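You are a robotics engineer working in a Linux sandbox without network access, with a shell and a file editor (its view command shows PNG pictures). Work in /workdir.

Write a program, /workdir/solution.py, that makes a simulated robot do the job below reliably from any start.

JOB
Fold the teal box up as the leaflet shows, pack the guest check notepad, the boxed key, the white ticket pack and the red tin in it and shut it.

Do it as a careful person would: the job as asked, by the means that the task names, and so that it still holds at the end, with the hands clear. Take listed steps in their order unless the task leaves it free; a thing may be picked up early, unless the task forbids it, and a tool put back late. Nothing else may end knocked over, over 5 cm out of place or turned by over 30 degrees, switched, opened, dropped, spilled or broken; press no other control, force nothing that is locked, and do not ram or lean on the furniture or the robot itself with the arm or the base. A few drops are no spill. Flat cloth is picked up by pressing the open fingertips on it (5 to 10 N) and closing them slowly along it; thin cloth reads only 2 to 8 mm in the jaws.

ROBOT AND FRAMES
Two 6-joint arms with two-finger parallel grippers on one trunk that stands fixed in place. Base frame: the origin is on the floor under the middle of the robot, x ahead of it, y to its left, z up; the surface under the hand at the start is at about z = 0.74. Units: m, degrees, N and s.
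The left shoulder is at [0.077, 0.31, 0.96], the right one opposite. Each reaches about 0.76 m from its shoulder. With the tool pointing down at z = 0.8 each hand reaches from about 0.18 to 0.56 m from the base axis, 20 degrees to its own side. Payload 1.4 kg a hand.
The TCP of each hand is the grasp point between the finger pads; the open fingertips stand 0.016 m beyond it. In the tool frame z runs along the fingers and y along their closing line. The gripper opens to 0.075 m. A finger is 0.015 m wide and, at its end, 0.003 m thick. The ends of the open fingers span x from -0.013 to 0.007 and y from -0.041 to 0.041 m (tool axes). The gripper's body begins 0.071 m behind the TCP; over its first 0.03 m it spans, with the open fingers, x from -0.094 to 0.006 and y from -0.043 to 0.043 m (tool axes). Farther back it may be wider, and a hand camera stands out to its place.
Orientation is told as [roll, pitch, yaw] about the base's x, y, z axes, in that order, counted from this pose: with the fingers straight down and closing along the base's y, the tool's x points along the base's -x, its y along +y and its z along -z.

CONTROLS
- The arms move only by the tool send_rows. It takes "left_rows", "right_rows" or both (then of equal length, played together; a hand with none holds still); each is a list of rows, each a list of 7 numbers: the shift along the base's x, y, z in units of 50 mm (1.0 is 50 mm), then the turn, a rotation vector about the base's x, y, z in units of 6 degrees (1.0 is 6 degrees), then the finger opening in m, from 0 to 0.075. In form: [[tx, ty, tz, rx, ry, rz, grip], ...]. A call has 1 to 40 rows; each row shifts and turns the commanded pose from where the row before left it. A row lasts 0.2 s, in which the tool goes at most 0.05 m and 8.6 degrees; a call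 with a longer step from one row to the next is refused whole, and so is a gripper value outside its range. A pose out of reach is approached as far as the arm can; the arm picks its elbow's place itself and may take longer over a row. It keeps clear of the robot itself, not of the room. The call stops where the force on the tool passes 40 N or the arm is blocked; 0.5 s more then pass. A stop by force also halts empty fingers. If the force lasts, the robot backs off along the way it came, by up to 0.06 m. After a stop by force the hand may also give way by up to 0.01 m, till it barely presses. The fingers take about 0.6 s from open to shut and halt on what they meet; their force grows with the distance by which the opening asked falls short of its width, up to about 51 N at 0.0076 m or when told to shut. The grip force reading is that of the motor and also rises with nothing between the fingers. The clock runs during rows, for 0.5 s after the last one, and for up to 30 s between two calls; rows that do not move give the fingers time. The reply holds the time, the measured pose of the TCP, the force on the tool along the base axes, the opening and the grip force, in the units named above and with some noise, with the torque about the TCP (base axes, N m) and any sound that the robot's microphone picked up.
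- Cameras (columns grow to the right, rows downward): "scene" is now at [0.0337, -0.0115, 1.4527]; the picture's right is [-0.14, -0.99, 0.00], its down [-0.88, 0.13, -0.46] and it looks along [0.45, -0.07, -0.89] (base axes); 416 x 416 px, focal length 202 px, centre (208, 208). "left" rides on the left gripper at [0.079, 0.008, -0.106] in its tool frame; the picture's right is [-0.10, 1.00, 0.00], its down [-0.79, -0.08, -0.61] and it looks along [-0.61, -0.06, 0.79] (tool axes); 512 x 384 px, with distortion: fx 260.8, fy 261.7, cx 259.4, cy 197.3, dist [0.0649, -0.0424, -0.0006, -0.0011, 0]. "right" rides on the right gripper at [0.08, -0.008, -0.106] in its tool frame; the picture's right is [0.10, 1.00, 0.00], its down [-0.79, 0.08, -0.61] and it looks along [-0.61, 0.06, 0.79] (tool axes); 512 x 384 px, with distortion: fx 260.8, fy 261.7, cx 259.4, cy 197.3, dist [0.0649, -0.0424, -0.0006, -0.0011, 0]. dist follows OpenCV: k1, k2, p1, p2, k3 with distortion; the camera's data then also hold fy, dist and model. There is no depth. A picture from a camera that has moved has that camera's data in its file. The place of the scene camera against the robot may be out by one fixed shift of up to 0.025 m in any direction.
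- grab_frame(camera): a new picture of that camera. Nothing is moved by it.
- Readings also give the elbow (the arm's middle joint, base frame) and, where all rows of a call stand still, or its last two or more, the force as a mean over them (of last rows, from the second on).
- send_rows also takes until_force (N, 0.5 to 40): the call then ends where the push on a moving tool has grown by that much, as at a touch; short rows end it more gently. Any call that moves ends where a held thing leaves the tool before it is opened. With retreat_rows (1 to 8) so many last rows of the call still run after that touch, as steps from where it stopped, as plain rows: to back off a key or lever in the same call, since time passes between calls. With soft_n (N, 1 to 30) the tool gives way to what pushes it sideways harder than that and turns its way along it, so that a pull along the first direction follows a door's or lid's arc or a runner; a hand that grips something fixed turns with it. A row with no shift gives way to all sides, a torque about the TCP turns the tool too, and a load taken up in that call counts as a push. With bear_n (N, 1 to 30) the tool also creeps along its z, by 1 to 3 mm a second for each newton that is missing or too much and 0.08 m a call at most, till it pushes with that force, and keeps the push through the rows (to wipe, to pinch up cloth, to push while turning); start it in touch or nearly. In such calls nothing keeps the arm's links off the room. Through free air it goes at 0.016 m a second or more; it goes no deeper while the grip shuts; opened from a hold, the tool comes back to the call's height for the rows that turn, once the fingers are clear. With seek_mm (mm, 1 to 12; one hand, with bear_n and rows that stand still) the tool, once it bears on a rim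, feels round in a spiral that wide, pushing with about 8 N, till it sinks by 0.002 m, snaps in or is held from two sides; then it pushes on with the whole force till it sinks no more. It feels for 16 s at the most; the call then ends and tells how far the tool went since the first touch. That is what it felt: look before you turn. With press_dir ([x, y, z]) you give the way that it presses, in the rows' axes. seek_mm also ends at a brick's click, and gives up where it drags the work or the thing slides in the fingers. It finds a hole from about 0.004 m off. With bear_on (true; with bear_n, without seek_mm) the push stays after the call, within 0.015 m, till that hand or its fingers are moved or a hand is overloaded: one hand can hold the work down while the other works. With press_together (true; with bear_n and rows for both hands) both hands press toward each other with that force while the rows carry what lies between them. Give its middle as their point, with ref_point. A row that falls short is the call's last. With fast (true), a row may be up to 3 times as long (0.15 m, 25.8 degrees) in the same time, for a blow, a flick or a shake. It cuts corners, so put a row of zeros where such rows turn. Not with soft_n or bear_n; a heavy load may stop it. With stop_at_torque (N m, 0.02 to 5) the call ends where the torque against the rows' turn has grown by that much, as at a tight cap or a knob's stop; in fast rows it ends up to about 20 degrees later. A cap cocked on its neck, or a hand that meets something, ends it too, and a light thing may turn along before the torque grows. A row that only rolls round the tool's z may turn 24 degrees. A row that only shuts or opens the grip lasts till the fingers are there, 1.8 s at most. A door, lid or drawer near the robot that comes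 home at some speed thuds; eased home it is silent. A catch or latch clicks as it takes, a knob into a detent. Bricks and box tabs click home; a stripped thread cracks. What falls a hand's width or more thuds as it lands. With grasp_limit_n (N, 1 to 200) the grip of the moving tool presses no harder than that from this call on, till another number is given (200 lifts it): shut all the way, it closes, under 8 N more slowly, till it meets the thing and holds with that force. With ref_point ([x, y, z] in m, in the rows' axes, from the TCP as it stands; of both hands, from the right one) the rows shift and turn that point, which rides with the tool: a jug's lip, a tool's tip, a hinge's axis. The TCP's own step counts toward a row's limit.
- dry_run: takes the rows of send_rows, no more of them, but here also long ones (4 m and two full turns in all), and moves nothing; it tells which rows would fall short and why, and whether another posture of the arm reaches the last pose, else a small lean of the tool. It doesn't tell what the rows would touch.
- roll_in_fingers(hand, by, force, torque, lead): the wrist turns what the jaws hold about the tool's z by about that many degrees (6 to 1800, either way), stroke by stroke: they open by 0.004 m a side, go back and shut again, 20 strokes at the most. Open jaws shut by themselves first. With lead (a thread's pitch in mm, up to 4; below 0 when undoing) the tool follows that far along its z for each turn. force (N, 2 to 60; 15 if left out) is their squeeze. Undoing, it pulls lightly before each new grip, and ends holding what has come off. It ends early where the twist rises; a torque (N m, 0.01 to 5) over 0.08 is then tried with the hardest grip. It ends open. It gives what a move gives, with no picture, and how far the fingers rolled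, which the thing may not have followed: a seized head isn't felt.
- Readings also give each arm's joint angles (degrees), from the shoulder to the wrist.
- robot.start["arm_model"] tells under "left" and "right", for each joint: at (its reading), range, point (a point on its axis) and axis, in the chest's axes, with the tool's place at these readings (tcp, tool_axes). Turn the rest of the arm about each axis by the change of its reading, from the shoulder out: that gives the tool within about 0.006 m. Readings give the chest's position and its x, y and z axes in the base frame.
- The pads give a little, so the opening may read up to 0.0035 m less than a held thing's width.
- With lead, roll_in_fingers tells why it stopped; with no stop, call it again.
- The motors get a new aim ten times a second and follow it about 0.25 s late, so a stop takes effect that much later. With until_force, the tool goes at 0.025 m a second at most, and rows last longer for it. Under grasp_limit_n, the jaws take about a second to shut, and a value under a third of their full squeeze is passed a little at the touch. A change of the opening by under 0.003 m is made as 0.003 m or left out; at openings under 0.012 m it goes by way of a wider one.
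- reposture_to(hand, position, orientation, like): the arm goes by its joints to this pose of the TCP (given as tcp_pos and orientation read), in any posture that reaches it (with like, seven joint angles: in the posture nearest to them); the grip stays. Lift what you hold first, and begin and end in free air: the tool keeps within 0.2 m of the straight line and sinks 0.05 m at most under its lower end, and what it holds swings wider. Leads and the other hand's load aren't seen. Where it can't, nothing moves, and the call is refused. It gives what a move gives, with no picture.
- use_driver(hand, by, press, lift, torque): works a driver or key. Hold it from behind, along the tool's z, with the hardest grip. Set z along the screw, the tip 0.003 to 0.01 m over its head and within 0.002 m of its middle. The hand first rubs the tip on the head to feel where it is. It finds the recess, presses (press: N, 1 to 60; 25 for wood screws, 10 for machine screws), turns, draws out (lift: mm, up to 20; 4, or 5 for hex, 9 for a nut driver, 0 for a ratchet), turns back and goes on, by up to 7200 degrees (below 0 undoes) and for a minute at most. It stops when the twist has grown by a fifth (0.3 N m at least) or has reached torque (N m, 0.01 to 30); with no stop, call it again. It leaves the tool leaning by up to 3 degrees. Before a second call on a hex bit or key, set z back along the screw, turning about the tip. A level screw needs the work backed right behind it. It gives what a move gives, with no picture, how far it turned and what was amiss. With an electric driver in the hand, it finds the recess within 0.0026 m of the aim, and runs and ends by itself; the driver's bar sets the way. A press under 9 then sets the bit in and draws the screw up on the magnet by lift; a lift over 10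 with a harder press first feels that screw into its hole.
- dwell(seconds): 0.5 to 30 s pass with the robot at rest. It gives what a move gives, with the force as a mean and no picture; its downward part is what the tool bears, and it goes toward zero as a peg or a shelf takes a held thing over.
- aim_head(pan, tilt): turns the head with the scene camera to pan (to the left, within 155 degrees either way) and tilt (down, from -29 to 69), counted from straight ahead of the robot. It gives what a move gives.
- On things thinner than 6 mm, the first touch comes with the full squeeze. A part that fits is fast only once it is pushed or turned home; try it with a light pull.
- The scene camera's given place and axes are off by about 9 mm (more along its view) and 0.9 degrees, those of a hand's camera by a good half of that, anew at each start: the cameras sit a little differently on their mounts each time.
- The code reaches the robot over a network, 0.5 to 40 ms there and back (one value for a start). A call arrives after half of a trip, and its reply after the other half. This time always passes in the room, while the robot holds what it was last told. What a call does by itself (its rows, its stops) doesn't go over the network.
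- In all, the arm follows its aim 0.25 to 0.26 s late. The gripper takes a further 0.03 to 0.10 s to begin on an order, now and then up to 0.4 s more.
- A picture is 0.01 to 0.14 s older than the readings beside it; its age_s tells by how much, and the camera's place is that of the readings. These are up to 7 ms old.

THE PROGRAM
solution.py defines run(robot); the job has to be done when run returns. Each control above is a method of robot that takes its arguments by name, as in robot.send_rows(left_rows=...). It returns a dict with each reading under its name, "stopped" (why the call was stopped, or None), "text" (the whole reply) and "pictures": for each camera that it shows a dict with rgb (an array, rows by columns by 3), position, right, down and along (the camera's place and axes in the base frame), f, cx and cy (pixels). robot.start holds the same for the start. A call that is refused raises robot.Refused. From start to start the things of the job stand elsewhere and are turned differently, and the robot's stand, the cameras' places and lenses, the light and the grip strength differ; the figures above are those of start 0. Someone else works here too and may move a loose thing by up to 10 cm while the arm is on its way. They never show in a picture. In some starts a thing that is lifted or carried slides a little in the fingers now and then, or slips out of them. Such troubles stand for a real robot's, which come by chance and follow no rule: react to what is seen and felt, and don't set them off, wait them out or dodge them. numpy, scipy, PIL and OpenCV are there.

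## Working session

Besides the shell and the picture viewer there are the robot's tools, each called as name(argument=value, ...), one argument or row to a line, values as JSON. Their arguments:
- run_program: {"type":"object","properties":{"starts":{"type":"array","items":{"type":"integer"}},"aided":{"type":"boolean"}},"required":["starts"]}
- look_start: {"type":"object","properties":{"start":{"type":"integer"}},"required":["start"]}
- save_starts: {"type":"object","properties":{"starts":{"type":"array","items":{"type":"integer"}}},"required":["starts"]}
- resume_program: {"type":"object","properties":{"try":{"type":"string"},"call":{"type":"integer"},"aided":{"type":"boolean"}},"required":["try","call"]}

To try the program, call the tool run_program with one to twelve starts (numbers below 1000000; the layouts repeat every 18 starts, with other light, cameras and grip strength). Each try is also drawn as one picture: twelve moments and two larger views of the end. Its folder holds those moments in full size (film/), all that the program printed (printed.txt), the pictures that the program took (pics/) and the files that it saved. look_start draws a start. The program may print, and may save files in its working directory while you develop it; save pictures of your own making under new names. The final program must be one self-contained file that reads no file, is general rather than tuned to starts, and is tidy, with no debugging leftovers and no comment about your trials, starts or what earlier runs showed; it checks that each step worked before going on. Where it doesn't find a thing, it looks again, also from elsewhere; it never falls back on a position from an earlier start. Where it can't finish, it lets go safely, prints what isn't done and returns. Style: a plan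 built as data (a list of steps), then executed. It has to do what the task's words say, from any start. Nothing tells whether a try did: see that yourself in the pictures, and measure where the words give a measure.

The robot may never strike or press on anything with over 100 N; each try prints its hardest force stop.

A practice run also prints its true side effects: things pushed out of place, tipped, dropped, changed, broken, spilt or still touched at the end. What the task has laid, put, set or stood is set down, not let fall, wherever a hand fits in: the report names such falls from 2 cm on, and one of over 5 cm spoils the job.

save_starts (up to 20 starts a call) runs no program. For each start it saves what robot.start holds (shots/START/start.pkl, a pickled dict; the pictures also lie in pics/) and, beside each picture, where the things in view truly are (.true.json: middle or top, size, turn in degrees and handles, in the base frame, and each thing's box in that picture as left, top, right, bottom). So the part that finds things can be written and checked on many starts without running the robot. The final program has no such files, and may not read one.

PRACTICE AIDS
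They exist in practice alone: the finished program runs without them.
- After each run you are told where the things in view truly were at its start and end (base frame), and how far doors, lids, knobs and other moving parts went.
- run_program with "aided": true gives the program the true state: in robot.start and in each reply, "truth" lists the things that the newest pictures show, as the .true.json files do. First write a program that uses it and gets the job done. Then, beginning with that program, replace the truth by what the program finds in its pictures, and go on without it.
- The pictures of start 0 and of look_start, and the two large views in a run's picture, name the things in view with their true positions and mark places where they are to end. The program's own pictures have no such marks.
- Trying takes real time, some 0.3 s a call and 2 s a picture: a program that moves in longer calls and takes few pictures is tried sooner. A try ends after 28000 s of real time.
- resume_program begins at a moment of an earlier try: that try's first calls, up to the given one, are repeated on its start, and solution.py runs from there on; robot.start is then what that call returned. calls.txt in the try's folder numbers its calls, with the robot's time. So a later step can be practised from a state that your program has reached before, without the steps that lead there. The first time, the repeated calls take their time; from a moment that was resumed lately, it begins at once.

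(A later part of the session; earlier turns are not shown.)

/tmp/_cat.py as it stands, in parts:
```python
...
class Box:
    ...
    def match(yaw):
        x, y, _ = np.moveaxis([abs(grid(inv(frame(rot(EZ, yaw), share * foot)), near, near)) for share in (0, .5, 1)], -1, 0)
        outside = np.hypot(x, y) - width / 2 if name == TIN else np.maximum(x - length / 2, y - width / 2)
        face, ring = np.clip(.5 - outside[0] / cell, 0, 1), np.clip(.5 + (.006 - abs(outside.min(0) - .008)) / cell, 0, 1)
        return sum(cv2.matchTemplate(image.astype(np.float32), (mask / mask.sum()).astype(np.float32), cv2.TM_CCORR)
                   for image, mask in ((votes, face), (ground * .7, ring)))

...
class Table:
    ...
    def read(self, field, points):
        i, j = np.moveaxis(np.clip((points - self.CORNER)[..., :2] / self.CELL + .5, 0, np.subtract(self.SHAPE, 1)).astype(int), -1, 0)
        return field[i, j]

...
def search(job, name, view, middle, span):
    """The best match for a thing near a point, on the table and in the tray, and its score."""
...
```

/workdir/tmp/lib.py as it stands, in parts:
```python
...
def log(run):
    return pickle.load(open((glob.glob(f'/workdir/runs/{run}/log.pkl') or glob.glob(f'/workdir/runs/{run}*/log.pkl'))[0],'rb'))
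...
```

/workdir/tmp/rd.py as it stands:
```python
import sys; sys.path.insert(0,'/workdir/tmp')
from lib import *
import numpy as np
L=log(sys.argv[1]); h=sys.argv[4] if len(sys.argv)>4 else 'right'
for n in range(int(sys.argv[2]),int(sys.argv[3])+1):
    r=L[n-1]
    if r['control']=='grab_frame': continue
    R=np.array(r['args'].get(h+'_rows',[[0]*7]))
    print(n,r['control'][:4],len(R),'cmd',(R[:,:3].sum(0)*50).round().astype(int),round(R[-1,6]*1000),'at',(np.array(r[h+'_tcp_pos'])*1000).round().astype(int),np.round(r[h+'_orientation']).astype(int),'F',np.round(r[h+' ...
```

```bash
cd /workdir && python3 - <<'E'
import glob,re
for f in sorted(glob.glob('runs/0[6-8]*/dev.txt')):
    L=open(f).read().split('\n')
    for i,l in enumerate(L):
        m=re.match(r'#(\d+)\s+(wing.) swept (\[.*?\]) lean (\S+) gap (\S+) (\S+) F (\[.*?\]) (\S+) ?(.*)',l)
        if m:
            pin=re.search(r'pinned (\[.*?\])',L[i-1]) or re.search(r'pinned (\[.*?\])',L[i-2])
            see=next((x for x in L[i+1:i+6] if ' see ' in x),'')
            w=re.search(re.escape(m[2])+r':(\S+)',see); t=re.search(re.escape(m[2])+r':(\S+)',m[9])
            print(f.split('/')[1][:14].ljust(14),m[1],m[2],pin and pin[1],m[3],m[4],m[5],m[6],t and t[1],'|',w and w[1])
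E
python3 tmp/rd.py 082_start1006 388 403
```

```text
060_start8     356 wing- [-34  -2  40  -2] [-31   1 -18  12] 38.3 17.3 0.1 147 | 89>88/87
060_start8     395 wing+ [-27  -1  47  -1] [-28  -1 -14  10] 38.8 18.0 0.1 135 | 89>81/80
067_start25    527 wing- [-33  -1  42   0] [-29   1 -16  12] 39.0 16.6 0.1 145 | 90>86/86
067_start25    587 wing+ [-36   1  38   1] [-34   1 -21  12] 38.2 17.2 0.0 144 | 90>95/86
068_start25    667 wing- [-31  -1  44   1] [-28   2 -15  13] 39.8 17.2 0.0 142 | None
068_start25    670 wing- [-31  -1  44   1] [-27   2 -18   9] 40.1 11.4 1.3 154 | None
068_start25    728 wing+ [-36   1  39   0] [-37   1 -24  11] 37.3 16.6 0.1 145 | None
068_start25    731 wing+ [-36   1  39   0] [-36   1 -27   8] 37.5 12.0 7.8 154 | None
068_start30    515 wing- [-32   0  43   0] [-31   1 -18  11] 38.0 16.1 0.0 144 | None
068_start30    518 wing- [-32   0  43   0] [-29   1 -20   8] 38.6 11.5 7.9 152 | None
068_start30    577 wing+ [-36  -1  39   0] [-35   0 -23  10] 37.6 16.1 0.1 151 | 85>86/94
068_start30    580 wing+ [-36  -1  39   0] [-34   0 -25   8] 38.0 12.0 5.7 157 | 85>86/94
068_start33    456 wing- [-34   1  40   1] [-37   2 -24  12] 36.9 15.9 0.0 151 | 85>87/94
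068_start33    459 wing- [-34   1  40   1] [-36   2 -27  10] 37.5 12.2 6.3 157 | 85>87/94
068_start33    530 wing+ [-35   1  40   1] [-33   1 -20  11] 37.7 16.1 0.1 149 | 85>91/93
068_start33    533 wing+ [-35   1  40   1] [-32   1 -23   8] 37.9 12.2 5.0 155 | 85>91/93
071_start20    453 wing- [-34   2  40   3] [-32   2 -23   9] 38.8 11.8 6.8 156 | 85>86/94
071_start20    470 wing- [-34   2  41   3] [-32   2 -23   9] 38.9 11.8 5.3 158 | 85>85/94
071_start20    534 wing+ [-34   1  40   1] [-35   0 -26   7] 37.6 11.8 1.8 152 | 78>78/91
071_start23    434 wing- [-33  -2  42  -1] [-40  -2 -29   6] 36.4 13.1 0.0 159 | 78>77/95
071_start23    452 wing- [-33  -2  42  -1] [-50  -2 -39   5] 33.7 13.1 0.1 146 | 78>78/95
071_start23    564 wing+ [-35  -3  40  -3] [-36  -2 -26   5] 37.4 11.6 4.1 151 | None
071_start25    512 wing- [-31   1  44   3] [-28   1 -19   8] 38.9 11.7 0.6 152 | 78>80/91
071_start25    578 wing+ [-35   0  40   0] [-37   1 -28   8] 37.2 12.2 8.1 154 | 85>91/92
071_start30    481 wing- [-31   0  43   2] [-29   1 -19   9] 39.0 12.9 0.1 142 | None
071_start30    498 wing- [-33   0  42   1] [-29   1 -20   8] 38.6 11.5 7.3 152 | None
071_start30    562 wing+ [-37  -1  38  -1] [-34   0 -25   7] 38.0 11.5 11.1 158 | 85>92/94
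071_start33    464 wing- [-35   0  40   1] [-35   0 -25   8] 37.8 12.2 8.0 157 | 85>85/94
071_start33    542 wing+ [-37  -1  38  -1] [-35   0 -26   7] 37.1 11.7 11.4 154 | 85>90/92
074_start27    419 wing- [-32   0  42   1] [-32   1 -22   8] 38.1 11.9 7.0 153 | 92>91/92
074_start27    485 wing+ [-37   0  38   0] [-36   0 -26   7] 37.4 11.9 8.2 157 | 92>93/94
074_start33    407 wing- [-34   0  41   1] [-33   1 -23   8] 37.6 12.2 5.6 156 | 92>94/93
074_start33    503 wing+ [-35  -1  40  -1] [-31   0 -22   7] 37.7 11.7 4.7 152 | 92>90/91
074_start37    517 wing- [-34   0  41   2] [-31   1 -22   8] 39.0 11.8 4.3 155 | 92>92/93
074_start37    592 wing+ [-34  -1  40  -2] [-34  -1 -25   6] 37.2 11.8 3.0 151 | 92>90/90
074_start49    472 wing- [-34   0  40   1] [-32   2 -24   9] 38.6 11.2 14.8 155 | 92>93/92
074_start49    550 wing+ [-36   0  39   0] [-36  -1 -27   6] 37.0 11.5 18.3 158 | 92>94/95
075_start27    420 wing- [-33   1  30   4] [-30   1 -21   8] 38.5 11.7 5.5 153 | 92>91/91
075_start27    471 wing+ [-37   0  27   2] [-36   1 -26   8] 37.7 11.9 6.2 156 | 92>92/94
075_start36    472 wing- [-33   1  31   4] [-32   1 -22   8] 38.4 12.0 4.2 154 | 92>92/92
075_start36    565 wing+ [-36   0  27   2] [-34   2 -27   8] 37.7 8.7 6.0 144 | 92>84/84
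075_start39    458 wing- [-33   3  30   6] [-32   3 -23  10] 38.4 11.6 11.0 152 | 92>91/90
075_start39    520 wing+ [-38   3  26   5] [-35   3 -26  10] 38.1 11.9 3.8 157 | 92>93/94
075_start40    396 wing- [-32  -1  31   2] [-33   0 -23   8] 37.5 12.2 6.1 154 | 92>92/92
075_start40    460 wing+ [-38  -1  25   0] [-38  -2 -28   6] 37.3 12.2 3.5 157 | 92>94/94
075_start44    469 wing- [-33   0  31   3] [-31   1 -21   9] 38.6 12.0 5.4 153 | 92>91/91
075_start44    535 wing+ [-38   0  26   2] [-36   0 -27   6] 37.0 10.8 18.3 156 | 92>92/93
075_start52    381 wing- [-34   2  30   4] [-32   3 -22  10] 38.0 12.3 5.8 154 | 92>92/92
075_start52    447 wing+ [-37   1  26   3] [-35   0 -25   7] 37.9 11.8 2.8 155 | 92>92/93
077_start42    432 wing- [-34   0  30   3] [-33   0 -23   7] 38.3 11.9 6.5 156 | 92>93/93
077_start42    497 wing+ [-37  -2  27   0] [-36  -1 -26   6] 37.3 11.9 6.2 155 | 92>92/92
077_start45    471 wing- [-34   0  29   3] [-32   1 -23   8] 38.3 11.8 11.3 155 | 92>92/93
077_start45    536 wing+ [-35  -1  28   1] [-33   0 -24   7] 37.7 11.2 8.2 152 | 92>90/91
077_start46    448 wing- [-32   0  31   2] [-32   1 -23   8] 38.5 11.9 8.6 153 | 92>92/91
077_start46    537 wing+ [-38  -1  25   1] [-37  -1 -27   6] 37.4 11.5 12.4 156 | 92>92/93
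077_start47    409 wing- [-32   1  31   4] [-35   1 -25   8] 37.7 12.2 4.7 156 | 92>94/94
077_start47    524 wing+ [-36  -2  28   1] [-36  -1 -27   6] 37.1 11.5 6.1 152 | 92>91/91
077_start50    453 wing- [-35   1  29   4] [-34   2 -25   9] 38.2 11.5 17.3 157 | 92>93/94
077_start50    506 wing+ [-36   1  28   3] [-35   1 -26   8] 37.8 11.2 14.4 157 | 92>94/94
077_start51    441 wing- [-37   1  27   4] [-37   1 -28   8] 37.6 12.4 4.5 158 | 92>95/94
077_start51    533 wing+ [-37   0  28   2] [-31   2 -23   8] 38.2 10.3 14.2 152 | 92>89/90
077_start53    439 wing- [-33   0  31   3] [-32   1 -22   9] 38.2 11.9 8.8 153 | 92>91/91
077_start53    505 wing+ [-35   0  28   2] [-34   0 -25   7] 38.0 11.6 6.2 153 | 92>90/91
077_start70    413 wing- [-33   2  30   5] [-31   3 -22  11] 38.1 11.8 12.1 153 | 92>92/91
077_start70    492 wing+ [-37   0  28   3] [-34   0 -25   8] 38.3 11.5 9.9 155 | 92>91/92
078_start45    442 wing- [-31   0  33   3] [-29   1 -20   8] 38.8 11.5 8.2 152 | 92>91/91
078_start45    508 wing+ [-39   0  26   1] [-37  -1 -28   7] 37.3 11.8 7.5 157 | 92>93/94
078_start56    432 wing- [-34   2  30   5] [-30   2 -21   9] 38.5 11.7 6.5 154 | 92>91/92
078_start56    497 wing+ [-37   2  27   4] [-36   2 -27   8] 37.7 11.4 9.3 152 | 92>91/91
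078_start59    444 wing- [-35  -2  30   1] [-37  -1 -28   7] 36.9 12.2 10.5 157 | 92>93/94
078_start59    527 wing+ [-36  -3  28  -1] [-32   0 -25   5] 37.9 9.0 5.9 145 | 92>85/85
078_start61    472 wing- [-32   1  31   4] [-28   3 -20   9] 38.8 9.6 10.3 149 | 92>87/88
078_start61    537 wing+ [-38   1  26   3] [-37   0 -27   7] 37.4 11.9 4.8 157 | 92>93/94
078_start63    486 wing- [-33   1  30   3] [-32   1 -22   8] 38.3 12.2 3.5 155 | 92>92/93
078_start63    565 wing+ [-37   0  27   2] [-34   1 -26   8] 37.9 11.2 19.0 156 | 92>92/93
079_start43    574 wing- [-33   1  30   4] [-31   0 -21   8] 38.8 11.9 2.9 155 | 92>93/93
079_start43    665 wing+ [-37   1  27   3] [-37   0 -27   7] 37.3 12.2 4.0 156 | 92>93/94
079_start45    514 wing- [-34   1  30   3] [-31   1 -22   8] 38.4 11.8 8.4 155 | 92>92/93
079_start45    579 wing+ [-35  -1  29   1] [-33   0 -24   7] 37.9 11.5 4.5 152 | 92>89/90
079_start48    433 wing- [-33   0  30   3] [-31   1 -22   8] 37.9 11.7 6.3 150 | 92>90/90
079_start48    498 wing+ [-37   0  27   2] [-34   0 -25   7] 37.6 11.3 7.0 152 | 92>89/90
079_start62    513 wing- [-34   2  30   4] [-35   3 -25  10] 37.6 12.0 13.4 154 | 92>91/92
079_start62    590 wing+ [-38   0  26   2] [-35   0 -26   7] 37.6 11.5 11.8 155 | 92>92/93
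079_start63    490 wing- [-34   1  30   3] [-31   3 -23   9] 38.3 10.8 15.7 155 | 92>93/92
079_start63    570 wing+ [-37   0  27   2] [-34   1 -25   8] 37.9 10.8 14.4 153 | 92>91/91
080_start27    520 wing- [-32   1  31   4] [-31   1 -22   8] 38.6 11.7 3.7 152 | 92>91/91
080_start27    599 wing+ [-38   0  27   2] [-36   1 -26   8] 36.8 12.2 5.0 158 | 92>93/94
082_start1000  407 wing- [-34  -1  30   2] [-32   0 -22   8] 38.2 12.0 7.3 None | 92>92
082_start1000  480 wing+ [-37  -1  27   1] [-36  -3 -27   5] 37.1 11.8 7.3 None | 92>93
082_start1001  356 wing- [-32   1  31   4] [-35   2 -25   9] 37.5 12.3 6.6 None | 92>93
082_start1001  431 wing+ [-36  -1  27   1] [-35  -1 -26   7] 37.2 11.8 5.6 None | 92>92
082_start1002  426 wing- [-33   0  31   3] [-32   1 -23   8] 38.8 11.8 6.7 None | 92>91
082_start1002  474 wing+ [-35   0  28   3] [-35   1 -25   8] 37.6 11.7 7.2 None | 92>91
082_start1003  435 wing- [-33   0  31   3] [-27   2 -19   8] 39.5 10.0 8.9 None | 92>88
082_start1003  507 wing+ [-37  -1  26   1] [-39  -1 -29   6] 37.3 12.2 2.5 None | 92>92
082_start1004  397 wing- [-34   1  29   3] [-35   1 -26   8] 38.0 11.3 16.8 None | 92>96
082_start1004  473 wing+ [-37   0  27   2] [-36   0 -28   5] 37.3 9.3 2.4 None | 92>84
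082_start1006  401 wing- [-32   2  32   5] [-29   3 -22   9] 39.0 9.8 7.7 None | 92>85
082_start1006  476 wing+ [-36   1  27   3] [-35   0 -26   7] 37.5 11.7 6.1 None | 92>91
082_start1007  395 wing- [-34   0  30   3] [-33   1 -23   9] 38.5 12.2 7.5 None | 92>93
082_start1007  455 wing+ [-36   0  28   2] [-35  -1 -26   6] 37.7 11.3 6.4 None | 92>90
082_start1008  382 wing- [-34   1  30   3] [-32   1 -23   8] 38.4 11.5 10.4 None | 92>92
082_start1008  441 wing+ [-37   1  27   3] [-35   0 -26   7] 37.6 11.5 9.4 None | 92>91
082_start1009  454 wing- [-36   1  28   3] [-33   1 -23   9] 38.2 12.0 7.4 None | 92>91
082_start1009  529 wing+ [-36   0  27   2] [-31   1 -23   8] 37.9 10.4 14.3 None | 92>89
388 send 1 cmd [ 11   4 -15] 64 at [ 320 -257  770] [ -2   0 -70] F [-1 -1  1] 64.4 0.1 
389 send 3 cmd [ 0  0 -9] 64 at [ 323 -258  761] [ -2   0 -70] F [0 0 2] 64.4 0.0 
390 send 4 cmd [-32 -15 -22] 64 at [ 319 -260  757] [ -3   0 -70] F [ 0  0 16] 64.3 0.1 
391 send 10 cmd [ 83  25 -12] 37 at [ 345 -249  766] [-38   0 -70] F [ 0 -1 13] 36.2 0.0 
392 send 2 cmd [ 8  3 -6] 31 at [ 348 -249  764] [-40   0 -70] F [-2 -2 12] 30.6 0.1 
393 send 2 cmd [0 0 0] 26 at [ 349 -248  763] [-40   0 -69] F [-1 -1 12] 25.9 0.1 
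394 send 2 cmd [0 0 0] 21 at [ 350 -248  761] [-40  -1 -69] F [ 0 -1 12] 20.3 0.0 
395 send 2 cmd [0 0 0] 17 at [ 350 -248  760] [-40  -1 -69] F [ 0 -1 11] 16.6 0.1 
396 send 2 cmd [0 0 0] 13 at [ 350 -248  759] [-39  -1 -69] F [-1 -1 11] 12.3 0.0 
397 send 2 cmd [0 0 0] 9 at [ 340 -250  773] [-43   0 -69] F [1 0 1] 7.1 0.3 row 2 (ri
398 repo 1 cmd [0 0 0] 0 at [ 338 -251  774] [-44   0 -69] F [-1  0  1] 8.3 0.4 
399 send 2 cmd [ 42   5 -54] 9 at [ 351 -249  760] [-40  -1 -70] F [-1 -1 11] 9.8 8.7 
400 dwel 1 cmd [0 0 0] 0 at [ 351 -249  760] [-40  -1 -69] F [-1  0 11] 9.7 8.7 
401 dwel 1 cmd [0 0 0] 0 at [ 351 -249  760] [-40  -1 -70] F [-1  0 11] 9.8 7.7 
402 send 5 cmd [-96 -31  15] 64 at [ 316 -264  758] [ -5   0 -69] F [ 0 -1 23] 63.5 0.1 
403 send 9 cmd [ 37  18 111] 64 at [ 322 -259  843] [ -1   0 -70] F [0 0 0] 63.7 0.0 
```

```bash
cd /workdir && python3 - <<'E'
import sys; sys.path.insert(0,'tmp')
from lib import *
L=log('082_start1006')
for k in (396,397,398,399):
    print(k,L[k-1]['control'],L[k-1]['args'],L[k-1]['stack']); print(L[k-1]['text'][:900]); print()
E
cat src/rig.py
```

```text
396 send_rows {'right_rows': [[0.0, 0.0, 0.0, 0.0, 0.0, 0.0, 0.013], [0.0, 0.0, 0.0, 0.0, 0.0, 0.0, 0.013]]} ['send', 'move', 'right', 'overbend', 'fold_panel', 'carry_out', 'steps', 'main']
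clock: 697.5
left_tcp_pos: [0.2387, 0.4611, 0.9936]
left_orientation: [0.3, -0.4, 30.0]
left_contact_force: [0.2, -0.1, 0.1]
left_mean force: [0.27, 0.05, -0.01]
left_wrist_torque: [-0.01, -0.03, 0.03]
left_finger_gap: 0.0
left_grip_force: 16.8
left_joint angles: [-40.0, 2.1, 0.0, 99.3, 78.1, 90.2, -10.0]
left_elbow: [0.083, 0.3189, 1.2241]
right_tcp_pos: [0.3505, -0.2481, 0.7589]
right_orientation: [-39.4, -1.0, -69.3]
right_contact_force: [-0.7, -1.1, 11.0]
right_mean force: [-1.43, -0.62, 10.22]
right_wrist_torque: [-0.02, 0.13, -0.02]
right_finger_gap: 0.0123
right_grip_force: 0.0
right_joint angles: [7.1, 59.7, 0.0, 79.6, 79.2, 99.4, 80.0]
right_elbow: [0.3057, -0.2691, 1.0929]
right joints allow a turn about the tool's z of: [30.0, -210.0]
chest position: [-0.0001, 0.0002, 0.9601]
chest axes: [[1.0, 0.0, 0.0001], [0.0, 1.0, -0.0001], [-0.0001, 0.0001, 1.0]]
head pan, tilt: [-10.1, 

397 send_rows {'right_rows': [[0.0, 0.0, 0.0, 0.0, 0.0, 0.0, 0.009], [0.0, 0.0, 0.0, 0.0, 0.0, 0.0, 0.009]]} ['send', 'move', 'right', 'overbend', 'fold_panel', 'carry_out', 'steps', 'main']
clock: 699.3
left_tcp_pos: [0.2389, 0.4613, 0.9935]
left_orientation: [0.3, -0.5, 30.0]
left_contact_force: [-0.6, 0.5, -0.6]
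left_mean force: [0.5, 0.24, 0.25]
left_wrist_torque: [0.02, 0.01, -0.02]
left_finger_gap: 0.0
left_grip_force: 16.9
left_joint angles: [-40.1, 2.1, 0.0, 99.3, 78.0, 90.2, -10.0]
left_elbow: [0.083, 0.3189, 1.2241]
right_tcp_pos: [0.3399, -0.2503, 0.7726]
right_orientation: [-42.9, 0.2, -68.6]
right_contact_force: [1.2, -0.4, 0.6]
right_mean force: [0.06, -0.74, 11.09]
right_wrist_torque: [-0.01, 0.05, 0.07]
right_finger_gap: 0.0071
right_grip_force: 0.3
right_joint angles: [7.0, 59.5, 0.0, 79.3, 83.2, 99.6, 79.3]
right_elbow: [0.3059, -0.27, 1.094]
right joints allow a turn about the tool's z of: [30.0, -200.0]
chest position: [-0.0, 0.0001, 0.9601]
chest axes: [[1.0, 0.0, 0.0], [0.0, 1.0, 0.0], [0.0, 0.0, 1.0]]
head pan, tilt: [-10.1, 59.9]
stopped in row 2 (rig

398 reposture_to {'hand': 'right', 'position': [0.3399, -0.2503, 0.7726], 'like': [7.0, 59.5, 0.0, 79.3, 83.2, 99.6, 79.3], 'orientation': [-42.9, 0.2000000000000003, -68.60000000000001]} ['take_up', 'send', 'move', 'right', 'overbend', 'fold_panel', 'carry_out', 'steps']
clock: 700.6
left_tcp_pos: [0.2389, 0.4612, 0.9935]
left_orientation: [0.3, -0.5, 30.0]
left_contact_force: [0.2, -0.5, 0.3]
left_wrist_torque: [0.03, -0.01, 0.01]
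left_finger_gap: 0.0
left_grip_force: 16.5
left_joint angles: [-40.1, 2.1, 0.0, 99.3, 78.1, 90.2, -10.0]
left_elbow: [0.083, 0.3189, 1.2241]
right_tcp_pos: [0.3376, -0.2513, 0.7741]
right_orientation: [-43.6, 0.4, -68.6]
right_contact_force: [-0.6, 0.2, 1.0]
right_wrist_torque: [0.0, -0.03, -0.01]
right_finger_gap: 0.0083
right_grip_force: 0.4
right_joint angles: [7.0, 59.5, 0.0, 79.5, 83.7, 99.6, 79.2]
right_elbow: [0.3059, -0.27, 1.094]
chest position: [-0.0, 0.0001, 0.9601]
chest axes: [[1.0, 0.0, 0.0], [0.0, 1.0, 0.0], [0.0, 0.0, 1.0]]
head pan, tilt: [-10.1, 59.9]

399 send_rows {'left_rows': [[0.04367923328537415, -0.06330057022099989, 0.07297285757916105, -0.10037527238796388, -0.10704905266873266, 0.024392927362227795, 0.0], [0.04367923328537415, -0.06330057022099878, 0.07297285757916105, -0.1003752723879639, -0.10704905266873266, 0.024392927362227743, 0.0]], 'right_rows': [[0.41778239484923096, 0.0469400278551918, -0.542152866203236, 0.010185349255251545, -1.0640244400343517, -0.16023041735519175, 0.009], [0.4177823948492321, 0.0469400278551918, -0.5421528662032338, 0.010185349255251904, -1.0640244400343521, -0.16023041735519233, 0.009]]} ['send', 'move', 'right', 'overbend', 'fold_panel', 'carry_out', 'steps', 'main']
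clock: 701.5
left_tcp_pos: [0.2416, 0.4555, 0.9997]
left_orientation: [-1.1, -0.8, 30.3]
left_contact_force: [0.4, 0.3, -1.5]
left_wrist_torque: [0.02, -0.01, -0.01]
left_finger_gap: 0.0
left_grip_force: 17.5
left_joint angles: [-39.7, 1.8, 0.0, 98.2, 79.4, 88.8, -9.4]
left_elbow: [0.0821, 0.318, 1.224]
right_tcp_pos: [0.3507, -0.2493, 0.7596]
right_orientation: [-39.8, -0.9, -69.5]
right_contact_force: [-1.1, -0.7, 11.1]
right_wrist_torque: [-0.16, 0.18, 0.03]
right_finger_gap: 0.0098
right_grip_force: 8.7
right_joint angles: [6.8, 60.1, 0.0, 79.0, 79.7, 99.4, 80.0]
right_elbow: [0.307, -0.27, 1.091]
left joints allow a turn about the tool's z of: [110.0, -130.0]
right joints allow a turn about the tool's z of: [30.0, -200.0]
chest position: [-0.0001, 0.0002, 0.9601]
chest axes: [[1.0, 0.0, 0.0001], [0.0, 1.0, -0.0001], [-0.0001, 0.0001, 1.0]]
head pan, tilt: [-10.1, 59.9]



class Failed(Exception):
    """A step that did not come off."""


class Rig:
    """The two arms and the cameras. Its poses are real ones: the motors' readings put right by the calibration."""

    def __init__(self, robot):
        self.robot = robot
        self.reply = robot.start
        self.table, self.head, self.clicks = None, None, 0
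        self.forget_calibration()
        self.aim = {h: self.read_pose(h) for h in HANDS}
        self.grip = {h: float(np.clip(self.gap(h), 0, OPEN)) for h in HANDS}

    def forget_calibration(self):
        self.offsets = {h: np.zeros(6) for h in HANDS}
        self.bases = {h: np.eye(4) for h in HANDS}
        self.mounts = {camera: np.eye(4) for camera in (*HANDS, 'scene')}

    def call(self, control, **arguments):
        try:
            self.reply = {**self.reply, 'stopped': None, 'heard': '', **getattr(self.robot, control)(**arguments)}
        except self.robot.Refused as refusal:
            raise Failed(f'{control} was refused: {refusal}') from None
        self.clicks += str(self.reply['heard']).count('click')
        return self.reply

    def gap(self, hand):
        return self.reply[hand + '_finger_gap']

    def force(self, hand):
        return np.array(self.reply[hand + '_contact_force'])

    def torque(self, hand):
        return np.array(self.reply[hand + '_wrist_torque'])

    def read_pose(self, hand):
        R = Rot.from_euler('xyz', self.reply[hand + '_orientation'], degrees=True).as_matrix()
        return frame(R @ DOWN, self.reply[hand + '_tcp_pos'])

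    def to_real(self, hand, T):
        q = inverse(hand, T)
        return self.bases[hand] @ forward(hand, q + sag(q) + self.offsets[hand])

    def motor_angles(self, hand, poses, reach=np.inf):
        q = inverse(hand, inv(self.bases[hand]) @ poses, reach) - self.offsets[hand]
        return q - sag(q)

    def to_motor(self, hand, T):
        """The pose to ask the motors for, held within their range."""
        return forward(hand, np.clip(self.motor_angles(hand, T, REACH), *(Q_RANGE + (1, -1)).T))

    def pose(self, hand):
        return self.to_real(hand, self.read_pose(hand))

    def target(self, hand):
        return self.to_real(hand, self.aim[hand])

    def joints(self, hand):
        return inverse(hand, self.pose(hand))

    def room(self, hand, poses, spare=0.0):
        """By how many degrees poses keep within the arm's range, or by how many millimetres off what stands on the table."""
        room = joint_room(hand, self.motor_angles(hand, poses), spare)
        if self.table is None:
            return room
        return np.minimum(room, 1000 * self.table.clearance(apply_all(poses, HAND_OUTLINE)).min(-1))

    def rows_to(self, stations, step, turn):
        """Cuts the way from the hands' aims through the stations into pieces of one row each."""
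        last, rows = {h: self.aim[h] for h in stations[0]}, []
        for station in stations:
            length = max(max(np.linalg.norm(T[:3, 3] - last[h][:3, 3]) / step, np.linalg.norm(turn_between(last[h], T)) / turn)
                         for h, (T, _) in station.items())
            pieces = max(int(np.ceil(length - 1e-6)), 1)
            rows += [{h: (blend(last[h], T, (k + 1) / pieces), gap) for h, (T, gap) in station.items()} for k in range(pieces)]
            last = {h: T for h, (T, _) in station.items()}
        return rows

    def send(self, rows, options):
        """Plays rows. Gives how many of them were begun."""
        arguments = {}
        for h in rows[0]:
            poses = [self.aim[h]] + [row[h][0] for row in rows]
            arguments[h + '_rows'] = [np.r_[(B - A)[:3, 3] / .05, turn_between(A, B) / 6, row[h][1]].tolist()
                                      for A, B, row in zip(poses, poses[1:], rows)]
        reply = self.call('send_rows', **arguments, **options)
        short = [h for h in rows[0] if f'{h} hand out of reach' in reply['text']]
        cause = reply['stopped'] or (reply['text'].partition('out of reach')[2] if short else '')
        done = min(int(re.search(r'row (\d+)|$', cause)[1] or len(rows)), len(rows))
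        for h, (T, gap) in rows[done - 1].items():
            self.aim[h], self.grip[h] = T, gap
        if reply['stopped']:
            self.aim = {h: self.read_pose(h) for h in HANDS}
        for h in rows[0] if reply['stopped'] else short:
            self.take_up(h, self.read_pose(h))
        self.reply['stopped'] = reply['stopped']
        return done

    def take_up(self, hand, T):
        """Rows only tell changes, and after a stop it is not known what they start from: this sets the hand's aim outright."""
        self.aim[hand] = T
        with contextlib.suppress(Failed):
            self.call('reposture_to', hand=hand, position=T[:3, 3].tolist(), like=self.reply[hand + '_joint angles'],
                      orientation=Rot.from_matrix(T[:3, :3] @ DOWN).as_euler('xyz', degrees=True).tolist())

    def move(self, paths, grip=None, step=0.04, turn=7.0, rest=0, **options):
        """Takes the hands through lists of poses, in step with each other. Tells whether they got to the end.

        A hand's grip is one opening, or one for each of its poses."""
        hands, count = {*paths, *(grip or {})}, max(map(len, paths.values()), default=1)
        ways = {h: [self.to_motor(h, T) for T in paths.get(h, ())] or [self.aim[h]] for h in HANDS}
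        gaps = {h: np.broadcast_to({**self.grip, **(grip or {})}[h], count) for h in HANDS}
        stations = [{h: (ways[h][min(i, len(ways[h]) - 1)], float(gaps[h][i])) for h in HANDS} for i in range(count)]
        rows = self.rows_to(stations + stations[-1:] * rest, step, turn)
        while rows:
            done = self.send([{h: row[h] for h in hands} for row in rows[:40]], options)
            stopped = self.reply['stopped']
            if stopped and 'left the tool' not in stopped:
                return False
            if stopped:
                hands, done = HANDS, min(done, len(rows) - 1)
            rows = rows[done:] and self.rows_to(rows[done:], step, turn)
        return True

    def make_up(self, hand, T):
        """Makes up for what the soft arm has stayed short of a pose, along the table."""
        for _ in range(2):
            miss = (T - self.pose(hand))[:3, 3] * (1, 1, 0)
            if np.linalg.norm(miss) > .002:
                self.move({hand: [shifted(self.target(hand), np.clip(.8 * miss, -.012, .012))]}, rest=1)

    def route(self, hand, T, height):
        """A way through free air: ease off whatever the hand presses on, straight up to a height, over by the joints, straight down."""
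        pressing = np.linalg.norm((self.target(hand) - self.pose(hand))[:3, 3]) > .015
        start = self.pose(hand) if pressing else self.target(hand)
        height = min(height, max(start[2, 3], T[2, 3])) if np.linalg.norm((T - start)[:2, 3]) < .04 else height
        up, down = ([shifted(end, EZ * rise) for rise in np.linspace(0, most, int(np.ceil(most / .045)) + 1)]
                    for end in (start, T) for most in [max(height - end[2, 3], 0)])
        a, b = (np.clip(inverse(hand, way[-1], REACH), *Q_RANGE.T) for way in (up, down))
        count = int(max(np.abs(b - a).max() / 7, np.linalg.norm(down[-1][:3, 3] - up[-1][:3, 3]) / .035)) + 1
        s = np.linspace(0, 1, count + 1)[1:, None]

        def over(reach_first):
            share = s + reach_first * s * (1 - s) * (-1, 1, 1, 1, -1, -1)
            return [shifted(P, EZ * max(height - P[2, 3], 0)) for q in a + (b - a) * share for P in [forward(hand, q)]]

        best = max(map(over, (0, 1, -1)), key=lambda way: self.room(hand, np.array(way[:-1])).min(initial=20) if count > 1 else 0)
        return [start] * 3 * int(pressing) + up[1:] + best[:-1] + down[::-1]

    def travel(self, targets, height=TABLE + .13, **options):
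        if not self.move({h: self.route(h, T, height) for h, T in targets.items()}, step=.048, turn=8.4, **options):
            raise Failed(f"an arm was stopped on its way: {self.reply['stopped']}")
        if any(np.linalg.norm((T - self.pose(h))[:3, 3]) > .04 for h, T in targets.items()):
            raise Failed('an arm did not get where it was sent')

    def park_pose(self, hand):
        return frame(rot(EZ, 30 * SIDE[hand]) @ DOWN, [.24, .45 * SIDE[hand], 1.0])

    def park(self, *hands):
        away = [h for h in hands if np.linalg.norm((self.target(h) - self.park_pose(h))[:3, 3]) > .03]
        if away:
            self.travel({h: self.park_pose(h) for h in away}, height=TABLE + .19)

    def aim_head(self, pan, tilt):
        if self.head != (pan, tilt):
            self.call('aim_head', pan=pan, tilt=tilt)
            self.head = (pan, tilt)

    def look(self, camera):
        view = View(self.call('grab_frame', camera=camera)['pictures'][camera])
        view.camera, view.told = camera, view.T
        view.tool = self.read_pose(camera) if camera in HANDS else None
        view.T = self.camera_pose(view)
        view.free &= 1 - view.covered([BEAM], 3)
        for hand in HANDS:
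            parts = arm_parts(hand, self.joints(hand), self.gap(hand))
            view.free &= 1 - view.covered(parts[:FINGER_PARTS + 1] if hand == camera else parts, 4 if camera == 'scene' else 7)
        return view

    def camera_pose(self, view):
        if view.tool is None:
            return view.told @ self.mounts['scene']
        return self.to_real(view.camera, view.tool) @ inv(view.tool) @ view.told @ self.mounts[view.camera]
```

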